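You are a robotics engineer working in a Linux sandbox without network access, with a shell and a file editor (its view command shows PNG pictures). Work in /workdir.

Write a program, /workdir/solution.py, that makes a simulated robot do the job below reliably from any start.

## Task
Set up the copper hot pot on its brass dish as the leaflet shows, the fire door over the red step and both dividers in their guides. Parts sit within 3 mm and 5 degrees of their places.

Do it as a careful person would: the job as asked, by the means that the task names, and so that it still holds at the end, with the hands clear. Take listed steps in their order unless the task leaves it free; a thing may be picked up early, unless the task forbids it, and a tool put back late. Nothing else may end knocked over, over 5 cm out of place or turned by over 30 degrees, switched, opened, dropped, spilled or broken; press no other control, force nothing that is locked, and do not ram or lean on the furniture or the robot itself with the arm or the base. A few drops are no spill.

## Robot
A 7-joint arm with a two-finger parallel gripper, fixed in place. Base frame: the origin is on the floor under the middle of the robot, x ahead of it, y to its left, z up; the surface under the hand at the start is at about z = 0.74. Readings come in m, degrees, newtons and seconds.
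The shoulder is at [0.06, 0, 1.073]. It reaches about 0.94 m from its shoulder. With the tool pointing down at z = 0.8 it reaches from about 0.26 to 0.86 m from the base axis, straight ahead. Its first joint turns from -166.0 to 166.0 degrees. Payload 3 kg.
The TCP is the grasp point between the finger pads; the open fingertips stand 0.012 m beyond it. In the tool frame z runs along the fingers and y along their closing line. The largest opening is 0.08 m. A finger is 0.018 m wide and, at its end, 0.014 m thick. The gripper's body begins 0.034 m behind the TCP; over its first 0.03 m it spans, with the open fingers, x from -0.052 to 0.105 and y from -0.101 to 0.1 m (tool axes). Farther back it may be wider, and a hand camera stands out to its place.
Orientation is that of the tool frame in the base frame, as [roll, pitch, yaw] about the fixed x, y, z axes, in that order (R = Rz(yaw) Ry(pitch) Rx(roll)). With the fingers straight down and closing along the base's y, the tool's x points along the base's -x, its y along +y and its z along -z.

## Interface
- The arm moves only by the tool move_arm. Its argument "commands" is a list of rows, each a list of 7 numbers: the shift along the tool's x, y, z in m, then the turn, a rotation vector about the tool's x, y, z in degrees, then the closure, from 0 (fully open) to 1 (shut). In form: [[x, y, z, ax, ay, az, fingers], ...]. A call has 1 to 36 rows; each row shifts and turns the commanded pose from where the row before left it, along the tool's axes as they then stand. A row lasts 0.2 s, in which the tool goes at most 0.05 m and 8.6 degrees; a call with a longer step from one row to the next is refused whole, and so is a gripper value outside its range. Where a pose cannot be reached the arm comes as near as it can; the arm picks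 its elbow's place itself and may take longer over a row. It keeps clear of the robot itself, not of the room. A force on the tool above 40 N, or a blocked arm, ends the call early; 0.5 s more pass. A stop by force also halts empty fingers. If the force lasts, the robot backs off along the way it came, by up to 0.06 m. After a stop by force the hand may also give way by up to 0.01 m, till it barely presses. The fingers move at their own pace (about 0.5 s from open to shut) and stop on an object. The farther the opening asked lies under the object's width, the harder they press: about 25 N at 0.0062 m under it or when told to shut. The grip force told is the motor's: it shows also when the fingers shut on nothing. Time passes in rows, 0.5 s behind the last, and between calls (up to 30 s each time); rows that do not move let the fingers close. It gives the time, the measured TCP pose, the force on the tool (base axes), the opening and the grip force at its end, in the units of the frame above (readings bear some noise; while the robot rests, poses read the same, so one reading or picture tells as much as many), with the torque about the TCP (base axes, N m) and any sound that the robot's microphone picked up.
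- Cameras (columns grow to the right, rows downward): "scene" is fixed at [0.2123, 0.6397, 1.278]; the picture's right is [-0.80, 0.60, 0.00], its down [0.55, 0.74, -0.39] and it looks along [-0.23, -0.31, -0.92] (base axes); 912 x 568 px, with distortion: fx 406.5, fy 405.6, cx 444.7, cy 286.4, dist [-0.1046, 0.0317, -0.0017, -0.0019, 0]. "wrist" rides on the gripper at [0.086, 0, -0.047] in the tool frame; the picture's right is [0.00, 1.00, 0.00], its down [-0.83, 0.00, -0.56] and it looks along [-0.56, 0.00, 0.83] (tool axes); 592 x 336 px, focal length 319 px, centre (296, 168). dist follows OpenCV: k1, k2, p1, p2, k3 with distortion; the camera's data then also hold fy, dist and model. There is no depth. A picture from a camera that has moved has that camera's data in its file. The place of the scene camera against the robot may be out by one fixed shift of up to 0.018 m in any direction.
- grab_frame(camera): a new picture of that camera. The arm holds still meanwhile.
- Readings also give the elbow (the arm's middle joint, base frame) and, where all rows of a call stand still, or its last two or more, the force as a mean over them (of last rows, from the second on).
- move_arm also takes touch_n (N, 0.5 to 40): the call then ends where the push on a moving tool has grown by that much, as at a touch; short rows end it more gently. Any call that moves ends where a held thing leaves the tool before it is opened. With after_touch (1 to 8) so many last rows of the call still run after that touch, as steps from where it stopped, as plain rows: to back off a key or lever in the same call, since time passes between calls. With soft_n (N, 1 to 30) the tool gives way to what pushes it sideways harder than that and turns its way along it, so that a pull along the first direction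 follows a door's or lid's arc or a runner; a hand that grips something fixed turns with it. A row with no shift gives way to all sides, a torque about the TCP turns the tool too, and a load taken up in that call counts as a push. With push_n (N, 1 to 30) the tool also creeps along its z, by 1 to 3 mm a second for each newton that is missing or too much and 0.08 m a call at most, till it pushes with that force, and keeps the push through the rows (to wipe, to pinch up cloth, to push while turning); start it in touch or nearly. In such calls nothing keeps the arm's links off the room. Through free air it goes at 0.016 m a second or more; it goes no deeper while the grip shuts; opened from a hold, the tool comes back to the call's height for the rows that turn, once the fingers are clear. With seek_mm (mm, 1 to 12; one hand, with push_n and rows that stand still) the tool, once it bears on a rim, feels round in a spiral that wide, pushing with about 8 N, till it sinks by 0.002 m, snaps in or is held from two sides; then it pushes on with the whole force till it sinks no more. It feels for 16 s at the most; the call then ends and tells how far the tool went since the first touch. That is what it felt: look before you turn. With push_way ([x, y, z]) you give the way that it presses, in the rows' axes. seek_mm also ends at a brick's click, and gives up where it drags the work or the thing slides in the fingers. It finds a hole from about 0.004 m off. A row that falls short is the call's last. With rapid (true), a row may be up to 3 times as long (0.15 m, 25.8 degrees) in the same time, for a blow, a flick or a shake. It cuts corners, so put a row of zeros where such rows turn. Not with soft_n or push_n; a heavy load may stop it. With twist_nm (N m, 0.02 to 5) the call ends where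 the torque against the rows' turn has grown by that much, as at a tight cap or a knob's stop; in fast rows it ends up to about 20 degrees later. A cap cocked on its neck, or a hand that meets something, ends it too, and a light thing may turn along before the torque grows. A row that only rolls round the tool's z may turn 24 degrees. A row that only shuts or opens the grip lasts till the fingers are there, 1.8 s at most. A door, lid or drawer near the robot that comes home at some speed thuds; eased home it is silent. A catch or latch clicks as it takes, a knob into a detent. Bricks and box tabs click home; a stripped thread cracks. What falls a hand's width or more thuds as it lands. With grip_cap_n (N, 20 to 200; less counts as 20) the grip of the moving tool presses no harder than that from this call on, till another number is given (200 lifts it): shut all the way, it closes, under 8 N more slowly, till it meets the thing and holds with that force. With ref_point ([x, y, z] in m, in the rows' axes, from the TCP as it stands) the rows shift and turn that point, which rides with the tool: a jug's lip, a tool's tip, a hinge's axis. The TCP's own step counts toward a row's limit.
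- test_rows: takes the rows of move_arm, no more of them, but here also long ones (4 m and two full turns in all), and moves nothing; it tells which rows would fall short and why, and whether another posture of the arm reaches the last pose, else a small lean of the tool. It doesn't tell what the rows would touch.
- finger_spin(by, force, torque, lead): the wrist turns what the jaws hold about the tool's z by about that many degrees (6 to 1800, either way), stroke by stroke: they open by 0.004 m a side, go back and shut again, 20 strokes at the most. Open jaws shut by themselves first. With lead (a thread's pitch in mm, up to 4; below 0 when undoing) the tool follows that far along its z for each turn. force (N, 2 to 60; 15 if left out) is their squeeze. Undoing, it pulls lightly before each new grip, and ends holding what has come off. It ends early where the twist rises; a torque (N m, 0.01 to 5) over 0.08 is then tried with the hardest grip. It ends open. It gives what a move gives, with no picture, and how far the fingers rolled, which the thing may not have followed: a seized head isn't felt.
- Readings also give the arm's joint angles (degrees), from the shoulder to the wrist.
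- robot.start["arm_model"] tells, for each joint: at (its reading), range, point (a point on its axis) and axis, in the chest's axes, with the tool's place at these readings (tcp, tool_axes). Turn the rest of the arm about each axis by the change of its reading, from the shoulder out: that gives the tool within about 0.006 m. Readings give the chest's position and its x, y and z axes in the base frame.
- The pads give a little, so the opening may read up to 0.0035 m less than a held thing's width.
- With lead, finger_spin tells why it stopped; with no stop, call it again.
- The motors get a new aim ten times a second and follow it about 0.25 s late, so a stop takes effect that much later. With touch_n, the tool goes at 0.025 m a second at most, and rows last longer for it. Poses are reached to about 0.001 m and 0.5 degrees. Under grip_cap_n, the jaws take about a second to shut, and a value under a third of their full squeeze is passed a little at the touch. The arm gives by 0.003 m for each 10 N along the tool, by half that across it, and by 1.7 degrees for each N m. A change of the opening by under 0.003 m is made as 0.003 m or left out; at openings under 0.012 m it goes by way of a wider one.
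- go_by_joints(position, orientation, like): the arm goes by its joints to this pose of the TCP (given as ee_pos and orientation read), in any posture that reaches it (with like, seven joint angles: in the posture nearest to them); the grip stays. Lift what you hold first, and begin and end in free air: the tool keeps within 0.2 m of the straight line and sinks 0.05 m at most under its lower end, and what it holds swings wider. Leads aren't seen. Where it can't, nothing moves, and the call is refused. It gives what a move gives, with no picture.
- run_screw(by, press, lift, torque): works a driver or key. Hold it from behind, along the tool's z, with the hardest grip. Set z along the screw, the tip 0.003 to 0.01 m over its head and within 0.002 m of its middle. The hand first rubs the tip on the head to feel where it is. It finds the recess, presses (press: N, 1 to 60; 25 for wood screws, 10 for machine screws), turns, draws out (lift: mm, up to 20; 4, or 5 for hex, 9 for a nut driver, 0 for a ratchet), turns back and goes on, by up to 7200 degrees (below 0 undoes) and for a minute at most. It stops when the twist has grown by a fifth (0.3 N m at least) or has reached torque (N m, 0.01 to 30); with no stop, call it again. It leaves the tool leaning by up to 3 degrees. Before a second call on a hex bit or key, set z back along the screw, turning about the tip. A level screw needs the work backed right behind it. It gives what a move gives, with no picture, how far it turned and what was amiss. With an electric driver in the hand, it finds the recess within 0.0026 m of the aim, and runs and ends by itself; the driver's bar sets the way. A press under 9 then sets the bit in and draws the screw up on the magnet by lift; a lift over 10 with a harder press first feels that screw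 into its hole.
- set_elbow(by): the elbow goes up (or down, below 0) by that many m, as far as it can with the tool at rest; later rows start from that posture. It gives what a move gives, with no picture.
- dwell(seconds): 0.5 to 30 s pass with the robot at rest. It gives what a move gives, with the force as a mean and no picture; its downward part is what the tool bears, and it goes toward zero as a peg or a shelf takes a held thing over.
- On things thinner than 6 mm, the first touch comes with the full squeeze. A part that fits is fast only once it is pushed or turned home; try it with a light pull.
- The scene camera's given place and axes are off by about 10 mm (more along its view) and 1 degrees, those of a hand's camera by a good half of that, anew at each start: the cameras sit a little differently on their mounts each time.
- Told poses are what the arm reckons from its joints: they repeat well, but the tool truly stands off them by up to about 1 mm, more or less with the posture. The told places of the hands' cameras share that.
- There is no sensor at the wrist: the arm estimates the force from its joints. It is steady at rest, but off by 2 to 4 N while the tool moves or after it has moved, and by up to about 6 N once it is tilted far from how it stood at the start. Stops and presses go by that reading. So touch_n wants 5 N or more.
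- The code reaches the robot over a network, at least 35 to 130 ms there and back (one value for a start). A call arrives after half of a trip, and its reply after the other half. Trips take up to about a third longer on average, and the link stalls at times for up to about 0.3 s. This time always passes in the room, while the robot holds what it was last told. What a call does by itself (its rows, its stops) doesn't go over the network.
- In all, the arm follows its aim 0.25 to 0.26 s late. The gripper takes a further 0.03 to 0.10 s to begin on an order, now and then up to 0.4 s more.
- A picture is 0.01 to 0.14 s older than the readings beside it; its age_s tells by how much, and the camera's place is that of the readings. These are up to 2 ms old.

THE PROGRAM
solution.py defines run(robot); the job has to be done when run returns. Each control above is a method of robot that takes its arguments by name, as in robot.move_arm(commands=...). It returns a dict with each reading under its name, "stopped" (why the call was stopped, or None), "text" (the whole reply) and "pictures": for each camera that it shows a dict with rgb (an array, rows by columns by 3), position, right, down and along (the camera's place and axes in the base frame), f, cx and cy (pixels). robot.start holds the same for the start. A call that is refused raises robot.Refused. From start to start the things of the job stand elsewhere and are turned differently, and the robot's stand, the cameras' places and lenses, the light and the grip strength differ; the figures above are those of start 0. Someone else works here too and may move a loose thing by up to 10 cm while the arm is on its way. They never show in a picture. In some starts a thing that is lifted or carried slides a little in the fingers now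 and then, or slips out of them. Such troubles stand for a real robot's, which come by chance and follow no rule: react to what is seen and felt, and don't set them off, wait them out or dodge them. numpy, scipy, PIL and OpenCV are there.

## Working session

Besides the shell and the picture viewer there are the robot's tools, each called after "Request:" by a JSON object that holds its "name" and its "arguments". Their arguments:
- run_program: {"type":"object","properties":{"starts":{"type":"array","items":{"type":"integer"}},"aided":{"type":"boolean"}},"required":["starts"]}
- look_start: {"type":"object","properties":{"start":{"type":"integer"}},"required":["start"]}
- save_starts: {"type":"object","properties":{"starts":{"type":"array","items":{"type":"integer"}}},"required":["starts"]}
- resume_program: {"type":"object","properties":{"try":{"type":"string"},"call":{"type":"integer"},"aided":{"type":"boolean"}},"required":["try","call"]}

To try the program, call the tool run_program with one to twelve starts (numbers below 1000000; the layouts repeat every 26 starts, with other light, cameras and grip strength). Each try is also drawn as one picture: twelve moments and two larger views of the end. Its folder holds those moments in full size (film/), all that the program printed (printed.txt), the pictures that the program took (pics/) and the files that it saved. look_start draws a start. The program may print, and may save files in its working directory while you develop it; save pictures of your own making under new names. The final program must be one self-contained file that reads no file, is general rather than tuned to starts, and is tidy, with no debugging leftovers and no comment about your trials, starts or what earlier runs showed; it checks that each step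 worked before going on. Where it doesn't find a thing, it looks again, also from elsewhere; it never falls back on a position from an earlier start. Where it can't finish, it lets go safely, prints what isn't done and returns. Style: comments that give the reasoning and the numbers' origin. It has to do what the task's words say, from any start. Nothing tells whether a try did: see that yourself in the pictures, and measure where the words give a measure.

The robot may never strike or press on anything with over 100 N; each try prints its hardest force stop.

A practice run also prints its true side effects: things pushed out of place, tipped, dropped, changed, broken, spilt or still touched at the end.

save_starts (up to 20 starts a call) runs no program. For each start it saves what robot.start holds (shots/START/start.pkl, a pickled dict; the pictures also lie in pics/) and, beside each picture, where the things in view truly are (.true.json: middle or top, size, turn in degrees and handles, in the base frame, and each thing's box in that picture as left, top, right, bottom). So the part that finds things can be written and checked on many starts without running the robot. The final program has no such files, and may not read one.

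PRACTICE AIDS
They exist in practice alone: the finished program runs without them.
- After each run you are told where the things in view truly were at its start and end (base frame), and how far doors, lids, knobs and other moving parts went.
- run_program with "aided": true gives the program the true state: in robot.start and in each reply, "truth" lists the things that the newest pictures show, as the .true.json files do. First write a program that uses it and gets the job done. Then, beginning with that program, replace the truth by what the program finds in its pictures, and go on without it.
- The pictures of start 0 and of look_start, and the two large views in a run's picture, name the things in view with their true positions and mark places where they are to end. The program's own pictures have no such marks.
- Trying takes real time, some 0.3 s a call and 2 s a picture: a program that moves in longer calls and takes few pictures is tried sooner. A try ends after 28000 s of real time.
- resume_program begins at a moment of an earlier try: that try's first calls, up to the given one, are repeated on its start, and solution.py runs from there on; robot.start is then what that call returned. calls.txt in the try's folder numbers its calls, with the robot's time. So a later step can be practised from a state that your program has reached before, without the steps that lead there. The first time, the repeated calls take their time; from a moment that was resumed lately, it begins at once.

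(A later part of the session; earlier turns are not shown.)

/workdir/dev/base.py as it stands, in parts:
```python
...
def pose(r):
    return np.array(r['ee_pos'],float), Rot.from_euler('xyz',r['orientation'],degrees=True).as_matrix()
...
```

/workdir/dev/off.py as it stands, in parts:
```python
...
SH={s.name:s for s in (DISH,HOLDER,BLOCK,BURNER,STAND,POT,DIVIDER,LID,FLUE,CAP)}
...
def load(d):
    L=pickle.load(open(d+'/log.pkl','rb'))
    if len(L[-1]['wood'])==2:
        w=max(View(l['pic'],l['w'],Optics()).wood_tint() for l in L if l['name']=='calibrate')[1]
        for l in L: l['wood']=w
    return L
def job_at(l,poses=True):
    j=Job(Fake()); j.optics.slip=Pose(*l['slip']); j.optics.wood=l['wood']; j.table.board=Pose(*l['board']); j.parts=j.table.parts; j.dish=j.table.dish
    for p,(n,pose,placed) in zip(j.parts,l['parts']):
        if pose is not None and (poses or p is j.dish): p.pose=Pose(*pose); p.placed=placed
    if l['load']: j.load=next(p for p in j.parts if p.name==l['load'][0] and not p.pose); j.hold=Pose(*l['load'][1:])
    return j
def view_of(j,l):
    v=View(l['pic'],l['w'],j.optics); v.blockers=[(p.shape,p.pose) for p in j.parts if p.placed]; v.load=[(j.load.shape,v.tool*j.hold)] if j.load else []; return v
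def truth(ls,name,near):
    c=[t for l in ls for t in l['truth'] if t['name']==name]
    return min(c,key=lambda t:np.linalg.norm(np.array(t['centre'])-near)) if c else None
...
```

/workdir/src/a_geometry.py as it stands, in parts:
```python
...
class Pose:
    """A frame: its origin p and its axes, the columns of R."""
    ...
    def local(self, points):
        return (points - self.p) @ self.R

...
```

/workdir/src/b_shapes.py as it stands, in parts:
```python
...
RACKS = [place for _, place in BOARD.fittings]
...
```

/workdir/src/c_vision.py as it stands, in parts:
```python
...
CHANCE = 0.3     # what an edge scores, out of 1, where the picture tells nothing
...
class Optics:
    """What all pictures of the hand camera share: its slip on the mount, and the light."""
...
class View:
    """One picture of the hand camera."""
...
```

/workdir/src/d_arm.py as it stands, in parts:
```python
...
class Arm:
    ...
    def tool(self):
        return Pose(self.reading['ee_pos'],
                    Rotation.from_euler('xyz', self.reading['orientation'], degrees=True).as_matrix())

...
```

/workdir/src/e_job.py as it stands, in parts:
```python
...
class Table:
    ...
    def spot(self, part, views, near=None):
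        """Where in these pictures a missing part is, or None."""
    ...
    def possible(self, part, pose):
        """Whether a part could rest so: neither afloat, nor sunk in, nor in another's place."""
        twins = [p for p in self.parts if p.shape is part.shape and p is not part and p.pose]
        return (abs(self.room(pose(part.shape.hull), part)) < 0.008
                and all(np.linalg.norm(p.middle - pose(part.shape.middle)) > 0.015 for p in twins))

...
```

```bash
cd /workdir && sed -n '/== lid\|== ring lid/,$p' runs/018_start159/full.txt | cut -c1-170 | grep -v '^   survey  ' | head -70; echo ------; sed -n '/== burner/,$p' runs/018_start176/full.txt | cut -c1-170 | grep -v '^   survey  '
```

```text
== ring lid  call 182 pic 65 t=407
   locate   ring lid      err [ 1.   0.1 -0.4] tilt 0.4/0 e0.84 c0.81 s1.00
   grip width 52 part lean 16 world lean 16 room 13.5
   feel pick_up: short 0.6 lean 16 bearing 25 [0.0, -1.3, 1.6]
   seen hold (array([ 0.3, -0.4, -0.6]), 0.1)
   fall 0
   seen hold (array([ 0.4, -0.4, -0.7]), 0.1)
   feel lower: short 4.0 lean 16 bearing 25 [-0.3, 0.2, -1.5]
== ring lid  call 200 pic 70 t=448
   locate   ring lid      err [ 0.5  0.8 -0.8] tilt 0.4/0 e0.79 c0.82 s1.00
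   off place [ 0.7 -0.1 -0. ] tilt 0.4 rel dish [  0.5   0.3 116.3]
== flue pipe  call 204 pic 72 t=456
   locate   flue pipe     err [ 1.5  0.4 -0.3] tilt 0.3/0 e0.64 c0.81 s1.00
   grip width 38 part lean 0 world lean 0 room 23.6
   feel pick_up: short 0.9 lean 0 bearing 14 [-0.2, 0.8, 1.3]
   seen hold (array([-0.2, -0.7,  0.8]), 1.7)
   fall 0
   seen hold (array([-3.2,  0.1, -2.6]), 3.9)
flue pipe: it has slid in the fingers
   fall 0
   seen hold None
   feel lower: short 12.8 lean 3 bearing 25 [0.1, 1.8, 0.5]
   feel lower: short 6.9 lean 2 bearing 25 [-1.1, 1.5, 0.0]
   feel lower: short 6.9 lean 3 bearing 25 [0.8, 1.3, 0.0]
   feel lower: short 7.0 lean 2 bearing 25 [0.4, 0.2, 1.7]
   feel lower: short 7.1 lean 2 bearing 25 [-2.0, 4.0, 1.1]
flue pipe: it does not go in
put_down flue pipe, call 241
   [call 243 t=531] STOP stopped in row 4: the force on the tool passed its limit at 40 N (the  at [0.2038, 0.5496, 0.8278]
   feel recover: short 75.6 lean 8 bearing 172 [0.1, 0.2, 1.2]
== flue pipe  call 247 pic 78 t=536
seek flue pipe, call 247 pic 78
   seek     flue pipe     err [356.1   5.5 135.9] tilt 126.4/92
seek flue pipe, call 255 pic 82
   seek     flue pipe     err [355.8  89.8 151.7] tilt 44.9/92
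seek flue pipe, call 263 pic 86
   seek     flue pipe     err [351.2 211.7   1.5] tilt 58.6/92
flue pipe: its pictures do not agree
== flue pipe  call 272 pic 90 t=645
seek flue pipe, call 272 pic 90
   seek     flue pipe     err [444.3 143.6  -3.9] tilt 70.4/92
seek flue pipe, call 280 pic 94
   seek     flue pipe     err [344.8 225.    6.9] tilt 122.4/92
seek flue pipe, call 288 pic 98
   seek     flue pipe     err [363.6 194.   12.4] tilt 64.3/92
flue pipe: its pictures do not agree
Not done. Not in place: flue pipe, damper cap
------
== burner ring  call 72 pic 28 t=161
   locate   burner ring   err [ 0.6 -0.6 -1. ] tilt 0.1/0 e0.59 c0.72 s1.00
   grip width 56 part lean 0 world lean 0 room 9.1
   feel pick_up: short 0.9 lean 0 bearing 24 [3.0, 0.9, 1.8]
   seen hold (array([-2. ,  0.1,  3.2]), 3.5)
   fall 0
   seen hold (array([-0.3,  0.1, -0. ]), 0.7)
burner ring: it has slid in the fingers
   fall 0
   seen hold (array([-2.2,  0.1,  3.2]), 3.6)
   feel lower: short 6.8 lean 3 bearing 15 [-0.4, -0.5, 0.1]
   feel lower: short 6.6 lean 3 bearing 15 [0.1, -0.5, 2.3]
   feel lower: short 6.8 lean 3 bearing 15 [0.9, 0.7, 0.3]
   feel lower: short 8.6 lean 3 bearing 15 [1.0, 2.0, 0.6]
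   feel lower: short 6.1 lean 3 bearing 15 [0.8, -1.0, 1.2]
burner ring: it does not go in
put_down burner ring, call 108
   feel put_down: short 4.8 lean 3 bearing 27 [2.1, 0.8, 0.1]
== burner ring  call 115 pic 34 t=248
   locate   burner ring   err [-0.4 -0.1 -1. ] tilt 0.1/0 e0.59 c0.72 s1.00
   grip width 56 part lean 0 world lean 0 room 9.1
   feel pick_up: short 1.1 lean 0 bearing 25 [0.2, -1.8, 2.4]
   seen hold (array([-1.4,  0.2,  2.3]), 2.8)
   fall 0
   seen hold (array([-0.3,  0.3, -0. ]), 0.5)
burner ring: it has slid in the fingers
   fall 0
   seen hold (array([-1.8,  0.2,  2.8]), 3.3)
   feel lower: short 5.3 lean 2 bearing 27 [1.1, -0.3, 0.6]
== burner ring  call 135 pic 40 t=283
   locate   burner ring   err [-0.  -0.8 -1. ] tilt 0.5/0 e0.68 c0.64 s1.00
   off place [-0.9  1.3 -0.4] tilt 0.5 rel dish [-0.7  1.4 18.2]
== fire stand  call 139 pic 42 t=290
   locate   fire stand    err [-0.4 -0.  -0.7] tilt 0.3/0 yaw 174.2/175.0 e0.67 c0.85 s1.00
   grip width 4 part lean 0 world lean 0 room 38.6
   feel pick_up: short 0.6 lean 0 bearing -25 [2.3, 1.1, 0.6]
   seen hold (array([ 0.2, -0. , -0.7]), 0.3)
   fall 0
   seen hold (array([ 0.2, -0.4, -0.5]), 0.5)
   feel lower: short 3.5 lean 0 bearing 140 [1.2, 1.6, 2.1]
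== fire stand  call 156 pic 47 t=329
   locate   fire stand    err [ 0.2  0.2 -0.7] tilt 0.2/0 yaw -43.6/-44.0 e0.70 c0.91 s1.00
   off place [-0.5  0.2  0.5] tilt 0.2 rel dish [-0.6  0.3  4.5]
== copper pot  call 160 pic 49 t=337
   locate   copper pot    err [ 0.4 -0.4 -0.8] tilt 0.0/0 yaw -52.3/-53.0 e0.82 c0.83 s1.00
   grip width 42 part lean 0 world lean 0 room 80.4
   feel pick_up: short 0.5 lean 0 bearing 26 [0.5, 1.0, 1.1]
   seen hold (array([-0.2,  0.1, -0.6]), 0.2)
   fall 0
   seen hold (array([-0.2,  0.1, -0.6]), 0.2)
   feel lower: short 3.1 lean 0 bearing 53 [0.0, 3.7, -3.6]
== copper pot  call 177 pic 54 t=380
   locate   copper pot    err [ 0.4 -0.4 -0.8] tilt 0.1/0 yaw -43.6/-44.0 e0.83 c0.83 s1.00
   off place [-0.7  0.7 -0.1] tilt 0.1 rel dish [-0.7  0.7 58.4]
== broth divider  call 181 pic 56 t=386
   locate   broth divider err [-0.3 -0.  -0.8] tilt 0.4/0 yaw -45.3/-45.0 e0.70 c0.98 s0.99
   grip width 3 part lean 0 world lean 0 room 19.4
   feel pick_up: short 0.9 lean 0 bearing 16 [2.1, 1.8, 0.7]
   seen hold None
   fall 0
   seen hold None
   feel lower: short 3.1 lean 0 bearing -6 [-0.1, -1.3, 6.0]
== broth divider  call 199 pic 61 t=432
   locate   broth divider err [ 0.5 -0.6 -0.5] tilt 0.3/0 yaw -43.7/-43.0 e0.73 c0.89 s0.99
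   off place [ 0.5 -0.1  0.3] tilt 0.3 rel dish [  1.4 -54.   70.7]
== broth divider  call 203 pic 63 t=439
   locate   broth divider err [ 0.2 -0.6 -1.2] tilt 0.4/0 yaw -45.2/-45.0 e0.70 c1.00 s0.99
   grip width 3 part lean 0 world lean 0 room 22.0
   feel pick_up: short 0.6 lean 0 bearing 24 [1.6, 0.6, -0.9]
   seen hold None
   fall 0
   seen hold None
   feel lower: short 3.1 lean 0 bearing -5 [1.4, 3.0, 4.7]
== broth divider  call 221 pic 68 t=480
   locate   broth divider err [-0.1  0.2 -1.3] tilt 0.1/0 yaw -43.7/-43.0 e0.77 c0.97 s0.99
   off place [ 0.1  0.3 -0.5] tilt 0.1 rel dish [-1.1 54.4 69.9]
== ring lid  call 225 pic 70 t=488
   locate   ring lid      err [ 0.2 -0.6 -0.5] tilt 0.2/0 e0.86 c1.00 s1.00
   grip width 52 part lean 0 world lean 0 room 27.6
   feel pick_up: short 0.5 lean 0 bearing 14 [0.1, 1.8, 0.6]
   seen hold (array([ 0.3,  0.3, -0.6]), 0.2)
   fall 0
   seen hold (array([ 0.3,  0.3, -0.7]), 0.1)
   feel lower: short 1.1 lean 0 bearing 24 [1.4, 1.3, -2.4]
== ring lid  call 243 pic 75 t=530
   locate   ring lid      err [ 0.4 -0.2 -0.8] tilt 0.2/0 e0.86 c1.00 s1.00
   off place [-0.  -1.5  0. ] tilt 0.2 rel dish [ -0.2  -1.3 116.4]
== flue pipe  call 247 pic 77 t=536
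   locate   flue pipe     err [ 0.   0.1 -0.3] tilt 0.1/0 e0.68 c0.83 s1.00
   grip width 38 part lean 0 world lean 0 room 30.5
   feel pick_up: short 0.4 lean 0 bearing 19 [0.1, -1.1, -0.4]
   seen hold (array([-1.7,  0.3,  0.6]), 3.5)
   fall 0
   seen hold (array([-7.5,  0.2,  7.5]), 5.6)
flue pipe: it has slid in the fingers
   fall 0
   seen hold (array([-0.4,  0.1, -1.2]), 4.2)
   feel lower: short 5.7 lean 2 bearing 26 [2.3, 2.4, 0.2]
== flue pipe  call 267 pic 83 t=578
seek flue pipe, call 271 pic 85
   seek     flue pipe     err [-1.5 -0.6 -0.7] tilt 72.6/69
   locate   flue pipe     err [-1.6 -0.7 -1.3] tilt 72.4/69 e0.43 c0.96 s1.00
NOT SEATED flue pipe [-11.5   6.2  -3.1] tilt 72.4 rel dish [ 10.  -14.5 169.3]
   grip width 38 part lean 40 world lean 35 room 20.1
   feel pick_up: short 0.8 lean 35 bearing 30 [1.0, -0.7, -0.4]
   seen hold (array([-0.9,  0.3, -1.9]), 3.7)
   fall 0
   seen hold (array([-2.5,  0. ,  1.1]), 2.4)
flue pipe: it has slid in the fingers
   fall 0
   seen hold (array([-1. ,  0.2, -1.5]), 3.1)
   feel lower: short 7.8 lean 42 bearing 26 [-1.2, 2.7, -2.8]
   feel lower: short 2.3 lean 42 bearing 25 [-0.4, 3.3, 2.3]
== flue pipe  call 299 pic 93 t=644
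   locate   flue pipe     err [ 0.2 -0.6 -0.4] tilt 0.0/0 e0.73 c0.99 s1.00
   off place [ 0.8 -1.2 -0.2] tilt 0.0 rel dish [  0.7  -1.  150.2]
== damper cap  call 303 pic 95 t=652
   locate   damper cap    err [0.5 0.  0.3] tilt 0.7/0 e0.62 c0.97 s0.99
   grip width 16 part lean 0 world lean 1 room 14.6
   feel pick_up: short 0.7 lean 1 bearing 20 [-0.5, 0.5, 0.9]
   seen hold (array([-1.4,  0.1,  0.9]), 2.6)
   fall 0
   seen hold (array([-0.7,  0.1,  0.5]), 2.1)
   feel lower: short 3.6 lean 0 bearing 16 [0.3, 0.8, -0.3]
== damper cap  call 320 pic 100 t=690
   locate   damper cap    err [-0.2 -0.6  0.3] tilt 0.7/0 e0.63 c0.94 s0.99
   off place [0.2 0.5 0.2] tilt 0.7 rel dish [  0.4   0.3 207. ]
The hot pot is set up.
```

View /workdir/runs/018_start159/film.png

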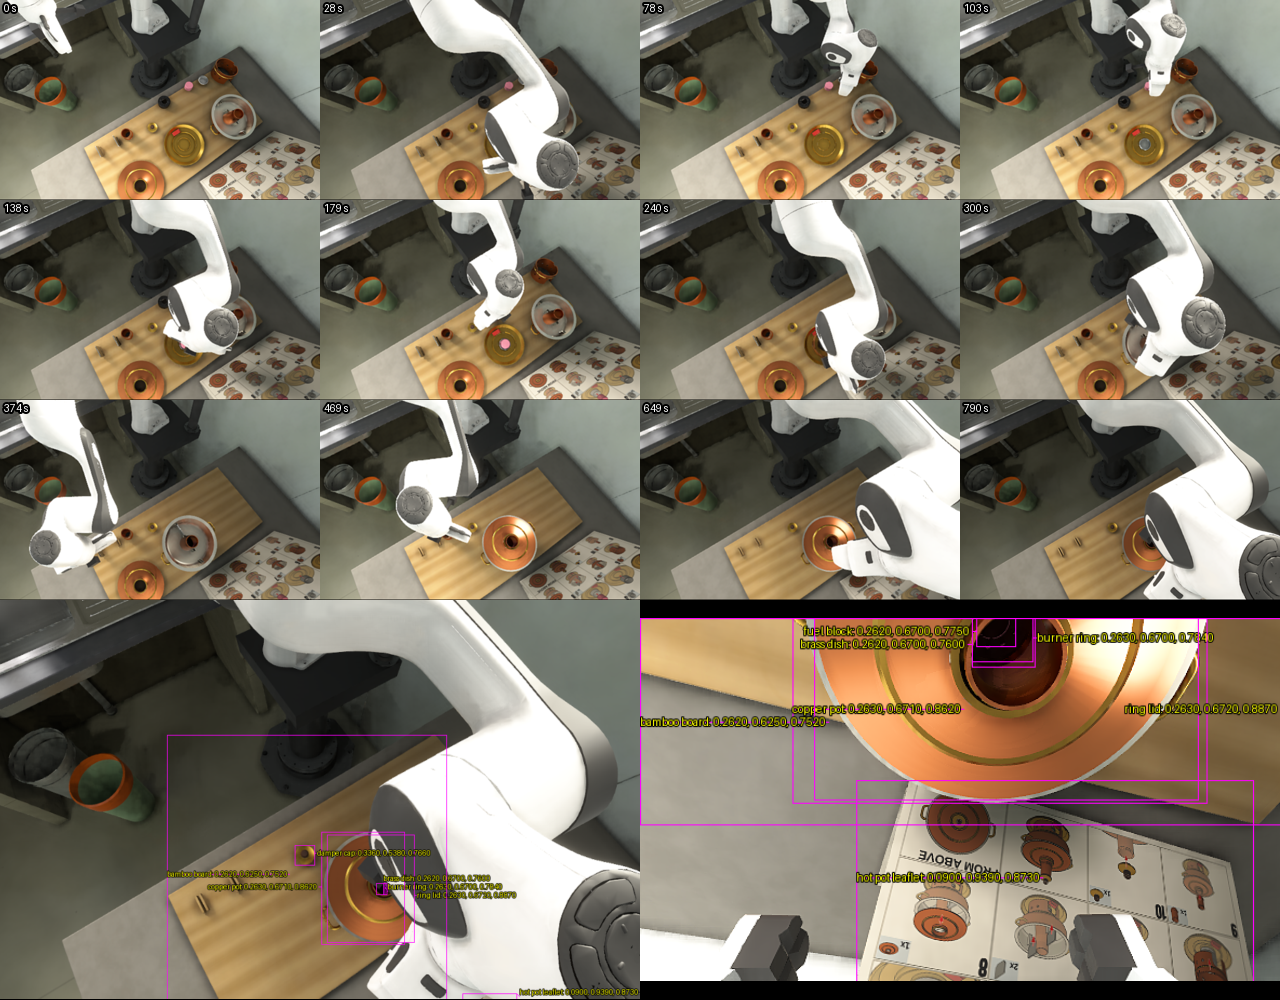

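```bash
cd /workdir && python3 - <<'EOF'
exec(open('/workdir/dev/off.py').read())
for d,rng in (('018_start159',range(72,80)),('018_start176',list(range(28,42))+list(range(77,95)))):
    L=load('/workdir/runs/'+d)
    for i in rng:
        l=L[i]; n=l['part']
        t=[t for t in l['truth'] if t['name']==n]
        o=Optics(); o.slip=Pose(*l['slip']); v=View(l['pic'],l['w'],o)
        print(d,i,l['name'],n,'w %.1f'%(l['w']*1000), [(np.round(v.tool.local(np.array(x['centre']))*1000,1),x['tilt']) for x in t] if l['load'] else [(x['centre'],x['tilt']) for x in t], l['load'] and np.round(Pose(*l['load'][1:])(SH[n].middle)*1000,1))
import pickle
E=pickle.load(open('/workdir/runs/018_start159/events.pkl','rb'))
for e in E:
    if 220<=e[0]<=248: print(e[:6],e[6],e[7],e[8])
EOF
cat dev/m.py
```

```text
018_start159 72 locate flue pipe w 79.8 [([0.44, 0.51, 0.783], 0)] None
018_start159 73 locate flue pipe w 79.8 [([0.44, 0.51, 0.783], 0)] None
018_start159 74 pick_up flue pipe w 56.0 [([0.44, 0.51, 0.783], 0)] None
018_start159 75 pick_up flue pipe w 38.1 [(array([ 1.5,  0.8, 16.7]), 0)] [-0.3  0.  17.2]
018_start159 76 put_in flue pipe w 38.1 [(array([ 0.6,  1. , 16.4]), 0)] [-0.3  0.  17.2]
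018_start159 77 put_in flue pipe w 38.1 [(array([ 0.8,  1.2, 16. ]), 2)] [-1.9  0.3 13.8]
018_start159 78 seek flue pipe w 80.1 [([-0.098, 0.583, 0.773], 92)] None
018_start159 79 seek flue pipe w 80.1 [([-0.098, 0.583, 0.773], 92)] None
018_start176 28 locate burner ring w 79.7 [([0.337, 0.448, 0.765], 0)] None
018_start176 29 locate burner ring w 79.7 [([0.337, 0.448, 0.765], 0)] None
018_start176 30 pick_up burner ring w 73.6 [([0.337, 0.448, 0.765], 0)] None
018_start176 31 pick_up burner ring w 54.7 [(array([-0. ,  0.2,  7.2]), 0)] [-0.3  0.   8.4]
018_start176 32 put_in burner ring w 54.7 [(array([-0.3,  0.2,  6.4]), 1)] [-0.3  0.   8.4]
018_start176 33 put_in burner ring w 54.7 [(array([0.1, 0.9, 7.2]), 3)] [2.1 0.  5.3]
018_start176 34 locate burner ring w 79.5 [([0.382, 0.448, 0.765], 0)] None
018_start176 35 locate burner ring w 79.5 [([0.382, 0.448, 0.765], 0)] None
018_start176 36 pick_up burner ring w 73.5 [([0.382, 0.448, 0.765], 0)] None
018_start176 37 pick_up burner ring w 54.9 [(array([-1.2, -0.2,  6.8]), 0)] [-1.2  0.   8.2]
018_start176 38 put_in burner ring w 54.9 [(array([-1. ,  0.8,  7.1]), 0)] [-1.2  0.   8.2]
018_start176 39 put_in burner ring w 54.9 [(array([-0.8,  0.4,  6.9]), 3)] [0.6 0.1 5.9]
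018_start176 40 locate burner ring w 79.9 [([0.483, 0.538, 0.784], 0)] None
018_start176 41 locate burner ring w 79.9 [([0.483, 0.538, 0.784], 0)] None
018_start176 77 locate flue pipe w 79.9 [([0.464, 0.356, 0.783], 0)] None
018_start176 78 locate flue pipe w 79.9 [([0.464, 0.356, 0.783], 0)] None
018_start176 79 pick_up flue pipe w 56.0 [([0.464, 0.356, 0.783], 0)] None
018_start176 80 pick_up flue pipe w 38.6 [(array([-0.9,  0.7, 16.4]), 0)] [ 0.1 -0.  18.2]
018_start176 81 put_in flue pipe w 38.6 [(array([-0.6,  0. , 16.7]), 0)] [ 0.1 -0.  18.2]
018_start176 82 put_in flue pipe w 38.6 [(array([-0.1,  0.5, 16.6]), 2)] [-4.5 -0.1 25.1]
018_start176 83 locate flue pipe w 79.7 [([0.48, 0.549, 0.932], 69)] None
018_start176 84 locate flue pipe w 79.7 [([0.48, 0.549, 0.932], 69)] None
018_start176 85 seek flue pipe w 79.7 [([0.48, 0.549, 0.932], 69)] None
018_start176 86 seek flue pipe w 79.7 [([0.48, 0.549, 0.932], 69)] None
018_start176 87 locate flue pipe w 79.7 [([0.48, 0.549, 0.932], 69)] None
018_start176 88 locate flue pipe w 79.7 [([0.48, 0.549, 0.932], 69)] None
018_start176 89 pick_up flue pipe w 55.6 [([0.48, 0.549, 0.932], 69)] None
018_start176 90 pick_up flue pipe w 38.4 [(array([13.5,  0.3, 12.6]), 69)] [13.3 -0.  16.3]
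018_start176 91 put_in flue pipe w 38.4 [(array([12.4,  0.3, 13. ]), 4)] [13.3 -0.  16.3]
018_start176 92 put_in flue pipe w 38.4 [(array([13.1,  0.5, 13.3]), 5)] [11.3 -0.2 19.8]
018_start176 93 locate flue pipe w 79.9 [([0.482, 0.535, 0.934], 0)] None
018_start176 94 locate flue pipe w 79.9 [([0.482, 0.535, 0.934], 0)] None
(220, 487.3, [0.2622, 0.6692, 0.9615], 0.0381, None, [0.9, 1.0, -1.4]) [45.5, 39.5, 36.8, 85.2, -26.6, 66.0, -10.1] 3 lower
(221, 489.1, [0.2627, 0.6708, 0.9588], 0.0381, "stopped in row 6: the force on the tool changed by as much as was asked; the commanded pose now lies on the row's line, as far along as the tool got", [1.4, 1.7, 0.1]) [45.7, 40.0, 36.6, 84.8, -26.7, 65.8, -10.0] 17 <lambda>
(222, 490.8, [0.2622, 0.6704, 0.9573], 0.0381, "stopped in row 6: the force on the tool changed by as much as was asked; the commanded pose now lies on the row's line, as far along as the tool got", [0.1, 1.8, 0.5]) [45.8, 40.0, 36.6, 85.0, -26.8, 65.6, -10.0] 15 <lambda>
(223, 491.8, [0.2637, 0.6685, 0.9613], 0.0381, None, [1.6, 1.6, -1.9]) [45.5, 39.4, 36.6, 85.3, -26.4, 65.8, -9.8] 2 lower
(224, 492.8, [0.2644, 0.6703, 0.9619], 0.0381, None, [1.8, 0.8, -1.5]) [45.6, 39.8, 36.6, 84.7, -26.6, 66.1, -10.3] 2 lower
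(225, 494.9, [0.2631, 0.6707, 0.9573], 0.0381, "stopped in row 8: the force on the tool changed by as much as was asked; the commanded pose now lies on the row's line, as far along as the tool got", [-1.9, 1.8, 0.4]) [45.7, 40.1, 36.5, 84.9, -26.6, 65.6, -10.2] 18 <lambda>
(226, 497.6, [0.264, 0.6708, 0.9515], 0.0381, "stopped in row 10: the force on the tool changed by as much as was asked; the commanded pose now lies on the row's line, as far along as the tool got", [-2.1, 0.8, 0.3]) [45.5, 40.4, 36.5, 85.2, -26.6, 64.8, -10.4] 13 <lambda>
(227, 499.4, [0.2639, 0.6708, 0.9514], 0.0381, "stopped in row 6: the force on the tool changed by as much as was asked; the commanded pose now lies on the row's line, as far along as the tool got", [-1.1, 1.5, 0.0]) [45.8, 40.4, 36.2, 85.1, -26.7, 65.0, -9.9] 7 <lambda>
(228, 500.5, [0.2663, 0.6698, 0.9613], 0.0381, None, [-1.1, 0.5, -1.0]) [45.8, 39.5, 36.2, 84.9, -26.8, 65.8, -10.0] 3 lower
(229, 501.5, [0.2614, 0.67, 0.9617], 0.0381, None, [0.0, 1.1, -1.1]) [46.1, 39.5, 36.3, 84.7, -26.5, 66.4, -9.8] 2 lower
(230, 503.4, [0.2622, 0.6694, 0.958], 0.0381, "stopped in row 7: the force on the tool changed by as much as was asked; the commanded pose now lies on the row's line, as far along as the tool got", [0.6, 0.5, 0.8]) [45.8, 39.7, 36.4, 85.3, -26.3, 65.5, -10.0] 18 <lambda>
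(231, 506.6, [0.2622, 0.6691, 0.9514], 0.0381, "stopped in row 13: the force on the tool changed by as much as was asked; the commanded pose now lies on the row's line, as far along as the tool got", [-0.9, 1.6, 1.0]) [45.7, 39.9, 36.2, 85.9, -26.7, 64.5, -10.2] 14 <lambda>
(232, 508.4, [0.262, 0.6692, 0.9515], 0.0381, "stopped in row 6: the force on the tool changed by as much as was asked; the commanded pose now lies on the row's line, as far along as the tool got", [0.8, 1.3, 0.0]) [46.1, 39.9, 35.9, 85.7, -26.9, 64.7, -9.7] 7 <lambda>
(233, 509.5, [0.2615, 0.668, 0.9612], 0.0381, None, [-0.6, 1.5, -1.9]) [45.6, 39.2, 36.5, 85.6, -25.9, 65.7, -10.3] 3 lower
(234, 510.5, [0.2622, 0.6713, 0.9618], 0.0381, None, [0.0, 0.9, -2.6]) [46.3, 39.8, 36.1, 84.3, -26.4, 66.5, -10.1] 2 lower
(235, 513.8, [0.2624, 0.6712, 0.9516], 0.0381, "stopped in row 14: the force on the tool changed by as much as was asked; the commanded pose now lies on the row's line, as far along as the tool got", [0.7, 0.4, 0.3]) [46.4, 40.4, 35.8, 84.8, -26.7, 65.4, -9.9] 18 <lambda>
(236, 515.4, [0.2625, 0.6709, 0.9516], 0.0381, "stopped in row 5: the force on the tool changed by as much as was asked; the commanded pose now lies on the row's line, as far along as the tool got", [0.4, 0.2, 1.7]) [45.9, 40.1, 36.0, 85.7, -26.5, 64.3, -10.0] 8 <lambda>
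(237, 516.5, [0.2617, 0.6714, 0.9612], 0.0381, None, [0.7, 0.8, -0.4]) [46.6, 39.8, 35.9, 84.2, -26.5, 66.6, -10.0] 3 lower
(238, 517.5, [0.2641, 0.6685, 0.9615], 0.0381, None, [2.0, 1.3, 0.1]) [45.7, 39.0, 36.1, 85.7, -26.2, 65.3, -10.3] 2 lower
(239, 520.9, [0.2639, 0.669, 0.9517], 0.0381, "stopped in row 14: the force on the tool changed by as much as was asked; the commanded pose now lies on the row's line, as far along as the tool got", [-2.1, 1.1, 0.0]) [45.6, 39.7, 36.0, 86.2, -26.2, 64.0, -10.3] 17 <lambda>
(240, 522.5, [0.264, 0.6691, 0.9516], 0.0381, "stopped in row 5: the force on the tool changed by as much as was asked; the commanded pose now lies on the row's line, as far along as the tool got", [-2.0, 4.0, 1.1]) [45.7, 39.9, 36.0, 85.8, -26.1, 64.5, -10.5] 8 <lambda>
(241, 523.7, [0.2643, 0.6674, 0.9608], 0.0381, None, [0.0, 0.8, -0.9]) [46.1, 39.0, 35.8, 85.5, -26.3, 65.9, -10.0] 3 lower
(242, 529.7, [0.2028, 0.5462, 0.8328], 0.0381, None, [0.9, 1.8, 10.3]) [18.7, 42.0, 55.4, 122.9, -56.0, 40.1, -135.2] 26 travel
(243, 531.1, [0.2038, 0.5496, 0.8278], 0.0381, 'stopped in row 4: the force on the tool passed its limit at 40 N (the readings are from after the stop); the commanded pose is now the measured one', [-1.4, -0.2, 6.5]) [19.2, 42.0, 53.6, 123.7, -59.7, 35.5, -133.2] 4 put_down
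(244, 532.2, [0.2028, 0.5502, 0.8274], 0.0381, "stopped in row 3: the force on the tool changed by as much as was asked; the commanded pose now lies on the row's line, as far along as the tool got", [-0.3, 0.3, 2.0]) [19.4, 41.9, 53.4, 123.8, -60.0, 34.9, -132.4] 26 <lambda>
(245, 533.3, [0.2032, 0.5494, 0.8275], 0.0381, "stopped in row 3: the force on the tool changed by as much as was asked; the commanded pose now lies on the row's line, as far along as the tool got", [0.1, 0.2, 1.2]) [19.1, 41.9, 53.6, 123.9, -59.7, 35.1, -132.9] 26 <lambda>
(246, 534.2, [0.2037, 0.5491, 0.8276], 0.0563, None, [-0.1, -1.0, 3.4]) [19.4, 41.7, 53.5, 123.8, -59.8, 35.4, -132.9] 1 recover
(247, 536.0, [0.2031, 0.5455, 0.8661], 0.0563, None, [-0.3, 0.6, -0.8]) [14.4, 37.8, 59.7, 125.6, -53.9, 38.3, -136.6] 6 back_off
(248, 541.5, [0.2367, 0.4818, 0.9878], 0.0801, None, [0.3, 1.4, 0.0]) [12.0, 4.3, 59.5, 128.0, -9.2, 54.4, -38.5] 23 travel
# m.py cols scale run:ids run:ids ...
import pickle,cv2,numpy as np,sys,glob
cols=int(sys.argv[1]); sc=float(sys.argv[2]); ims=[]
for a in sys.argv[3:]:
    r,ids=a.split(':'); d=sorted(glob.glob('/workdir/runs/*start'+r))[-1] if '_' not in r else '/workdir/runs/'+r
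    log=pickle.load(open(d+'/log.pkl','rb'))
    for i in map(int,ids.split(',')):
        e=log[i]; im=cv2.resize(e['pic']['rgb'][...,::-1],None,fx=sc,fy=sc,interpolation=cv2.INTER_AREA if sc<1 else cv2.INTER_CUBIC).copy()
        cv2.putText(im,'%s:%d %s'%(r,i,e['name']),(3,14),0,.5,(0,0,255)); ims.append(im)
while len(ims)%cols: ims.append(ims[0]*0)
cv2.imwrite('/tmp/a.png',np.vstack([np.hstack(ims[i:i+cols]) for i in range(0,len(ims),cols)]))
```

```bash
cd /workdir && cat > dev/o8.py <<'EOF'
exec(open('/workdir/dev/off.py').read())
import glob
for d in sorted(glob.glob('/workdir/runs/01[0-9]_start*')):
    try: L=pickle.load(open(d+'/log.pkl','rb'))
    except Exception as e: continue
    prev=None; o=''
    for i,l in enumerate(L):
        if not l.get('load'): prev=None; continue
        n=l['load'][0]; v=View(l['pic'],l['w'],Optics())
        t=truth([l],n,v.tool.p)
        if not t: continue
        q=v.tool.local(np.array(t['centre']))*1000
        if prev is not None and prev[0]==n:
            dq=q-prev[1]
            if np.linalg.norm(dq)>1.9: o+=' | %d %s %s tilt %d->%d'%(i,n,dq,prev[2],t['tilt'])
        prev=(n,q,t['tilt'])
    print(d[-12:],sum(bool(l.get('load')) for l in L),o)
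EOF
python3 dev/o8.py; python3 dev/m.py 3 0.8 018_start159:75,76,77 018_start176:31,32,33 018_start176:80,81,82
```

```text
/010_start20 2 
/011_start26 0 
/011_start27 0 
/011_start28 0 
/011_start29 0 
/011_start30 0 
/011_start31 0 
/011_start32 0 
/011_start33 0 
/011_start34 0 
/011_start35 0 
/011_start36 0 
/011_start37 0 
/012_start38 0 
/012_start40 0 
/012_start41 0 
/012_start42 0 
/012_start43 0 
/012_start44 0 
/012_start45 0 
/012_start47 0 
/012_start48 0 
/012_start49 0 
/012_start50 0 
/012_start51 0 
/013_start39 8 
/013_start46 9 
/014_start62 2 
/014_start65 14 
/014_start70 4 
/015_start62 21 
/015_start70 20 
/015_start72 6 
/015_start98 24 
016_start107 10 
016_start124 10 
017_start133 12 
017_start150 1 
018_start159 19 
018_start176 28 
```

View /tmp/a.png

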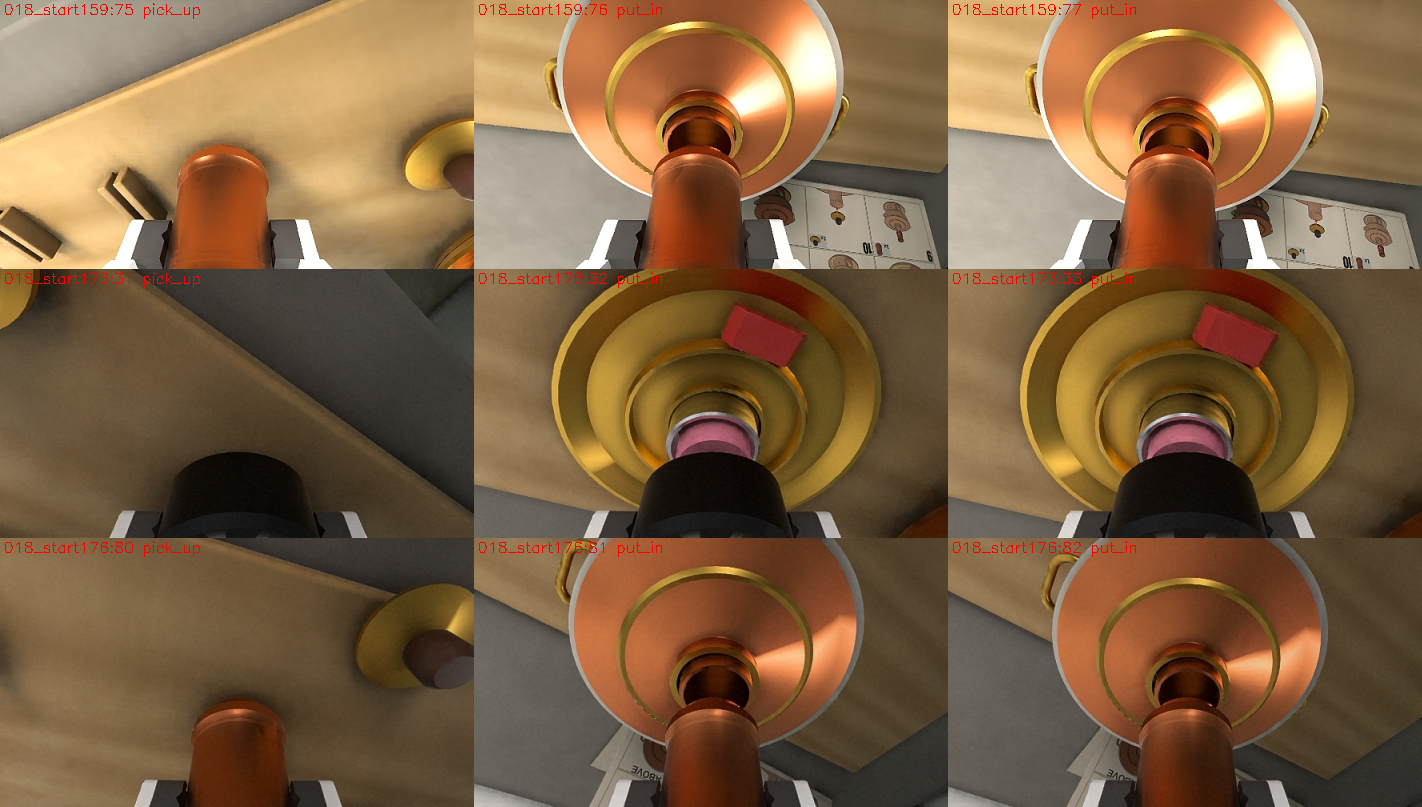

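```bash
cd /workdir && python3 - <<'EOF'
exec(open('/workdir/dev/off.py').read())
L=load('/workdir/runs/018_start159')
for i in range(78,102): 
    l=L[i]; t=[x for x in l['truth'] if x['name']=='flue pipe']; print(i,l['name'],t and (t[0]['centre'],t[0].get('box')))
EOF
python3 dev/m.py 4 0.6 018_start159:78,79,80,81,82,83,86,87,90,91,94,95
```

```text
78 seek ([-0.098, 0.583, 0.773], None)
79 seek ([-0.098, 0.583, 0.773], None)
80 locate ([-0.098, 0.583, 0.773], None)
81 locate ([-0.098, 0.583, 0.773], None)
82 seek ([-0.098, 0.583, 0.773], None)
83 seek ([-0.098, 0.583, 0.773], None)
84 locate ([-0.098, 0.583, 0.773], None)
85 locate ([-0.098, 0.583, 0.773], None)
86 seek ([-0.098, 0.583, 0.773], None)
87 seek ([-0.098, 0.583, 0.773], None)
88 locate ([-0.098, 0.583, 0.773], None)
89 locate ([-0.098, 0.583, 0.773], None)
90 seek ([-0.098, 0.583, 0.773], None)
91 seek ([-0.098, 0.583, 0.773], None)
92 locate ([-0.098, 0.583, 0.773], None)
93 locate ([-0.098, 0.583, 0.773], None)
94 seek ([-0.098, 0.583, 0.773], None)
95 seek ([-0.098, 0.583, 0.773], None)
96 locate ([-0.098, 0.583, 0.773], None)
97 locate ([-0.098, 0.583, 0.773], None)
98 seek ([-0.098, 0.583, 0.773], None)
99 seek ([-0.098, 0.583, 0.773], None)
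100 locate ([-0.098, 0.583, 0.773], None)
101 locate ([-0.098, 0.583, 0.773], None)
```

View /tmp/a.png

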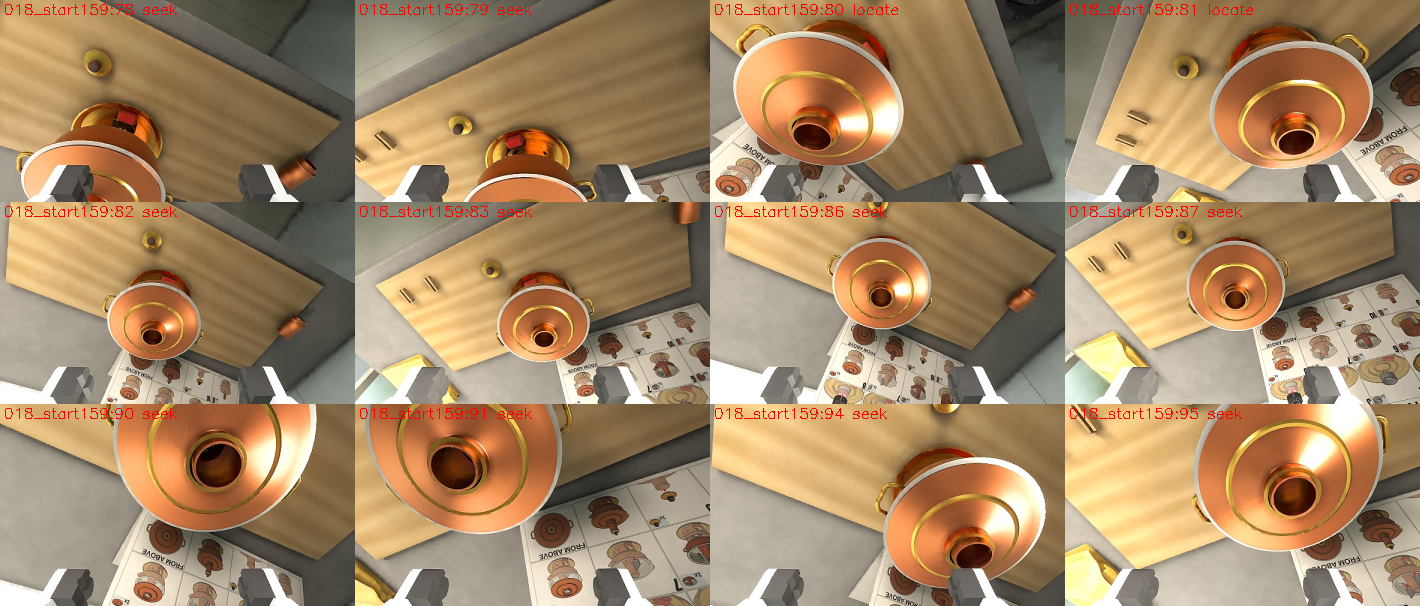

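```bash
cd /workdir && cat > dev/o7.py <<'EOF'
exec(open('/workdir/dev/off.py').read())
def trial(run,ids,name,near,true):
    L=load('/workdir/runs/'+run)
    l=L[ids[0]]; j=job_at(l); T=j.table; T.racks=[T.board*r for r in RACKS]
    part=next(p for p in T.parts if p.name==name); part.pose=None; part.last=np.array(near if near is not None else true)
    vs=[view_of(j,L[i]) for i in ids]
    old=T.fit
    def fit(*a):
        m=old(*a); print('    ',(m.pose(part.shape.middle)-true)*1000,'tilt %.0f score %.0f e %.2f c %.2f n %d seen %.2f worth %.1f'%(m.pose.tilt,m.score,m.edges,m.colour,m.count,m.seen,m.score*(m.edges-CHANCE)),m.believable,T.possible(part,m.pose)); return m
    T.fit=fit
    print(run,ids,near); t=time.time(); r=T.spot(part,vs,None if near is None else np.array(near)); print('  %.0fs'%(time.time()-t))
F=np.array([-0.098, 0.583, 0.773])
trial('018_start159',(78,79),'flue pipe',[.2,.55,.752],F)
trial('018_start159',(82,83),'flue pipe',[.258,.588,.9],F)
trial('018_start159',(82,83,86),'flue pipe',None,F)
trial('018_start176',(85,86),'flue pipe',[.48,.54,.93],np.array([0.48, 0.549, 0.932]))
EOF
python3 dev/o7.py
```

```text
018_start159 (78, 79) [0.2, 0.55, 0.752]
     [355.1  76.4 152.3] tilt 53 score 6 e 0.82 c 0.50 n 11 seen 0.04 worth 3.0 False True
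     [341.   10.8 131.7] tilt 130 score 61 e 0.45 c 1.00 n 170 seen 0.58 worth 9.3 True True
     [356.1   5.5 135.9] tilt 126 score 67 e 0.52 c 0.95 n 183 seen 0.59 worth 14.5 True True
     [339.   84.9  49.4] tilt 0 score 0 e 0.00 c 0.50 n 0 seen 0.00 worth -0.0 False True
     [325.4  16.3 131.7] tilt 130 score 61 e 0.45 c 1.00 n 180 seen 0.60 worth 9.1 True True
     [338.7   8.5 135.1] tilt 128 score 54 e 0.41 c 0.98 n 191 seen 0.62 worth 6.1 False True
     [351.7   7.2  22.5] tilt 146 score 57 e 0.36 c 0.89 n 287 seen 1.00 worth 3.6 False True
     [313.3  22.5  19.6] tilt 125 score 46 e 0.31 c 0.89 n 298 seen 1.00 worth 0.5 False True
     [363.7   6.2  23. ] tilt 146 score 44 e 0.35 c 0.86 n 282 seen 1.00 worth 2.3 False True
  38s
018_start159 (82, 83) [0.258, 0.588, 0.9]
     [355.8  89.8 151.7] tilt 45 score 116 e 0.54 c 0.82 n 330 seen 1.00 worth 28.3 True True
  4s
018_start159 (82, 83, 86) None
     [-0.4 -2.4 -0.7] tilt 91 score 194 e 0.73 c 0.82 n 348 seen 0.76 worth 82.4 True True
  3s
018_start176 (85, 86) [0.48, 0.54, 0.93]
     [-1.5 -0.6 -0.7] tilt 73 score 131 e 0.54 c 1.00 n 317 seen 1.00 worth 31.9 True True
  4s
```

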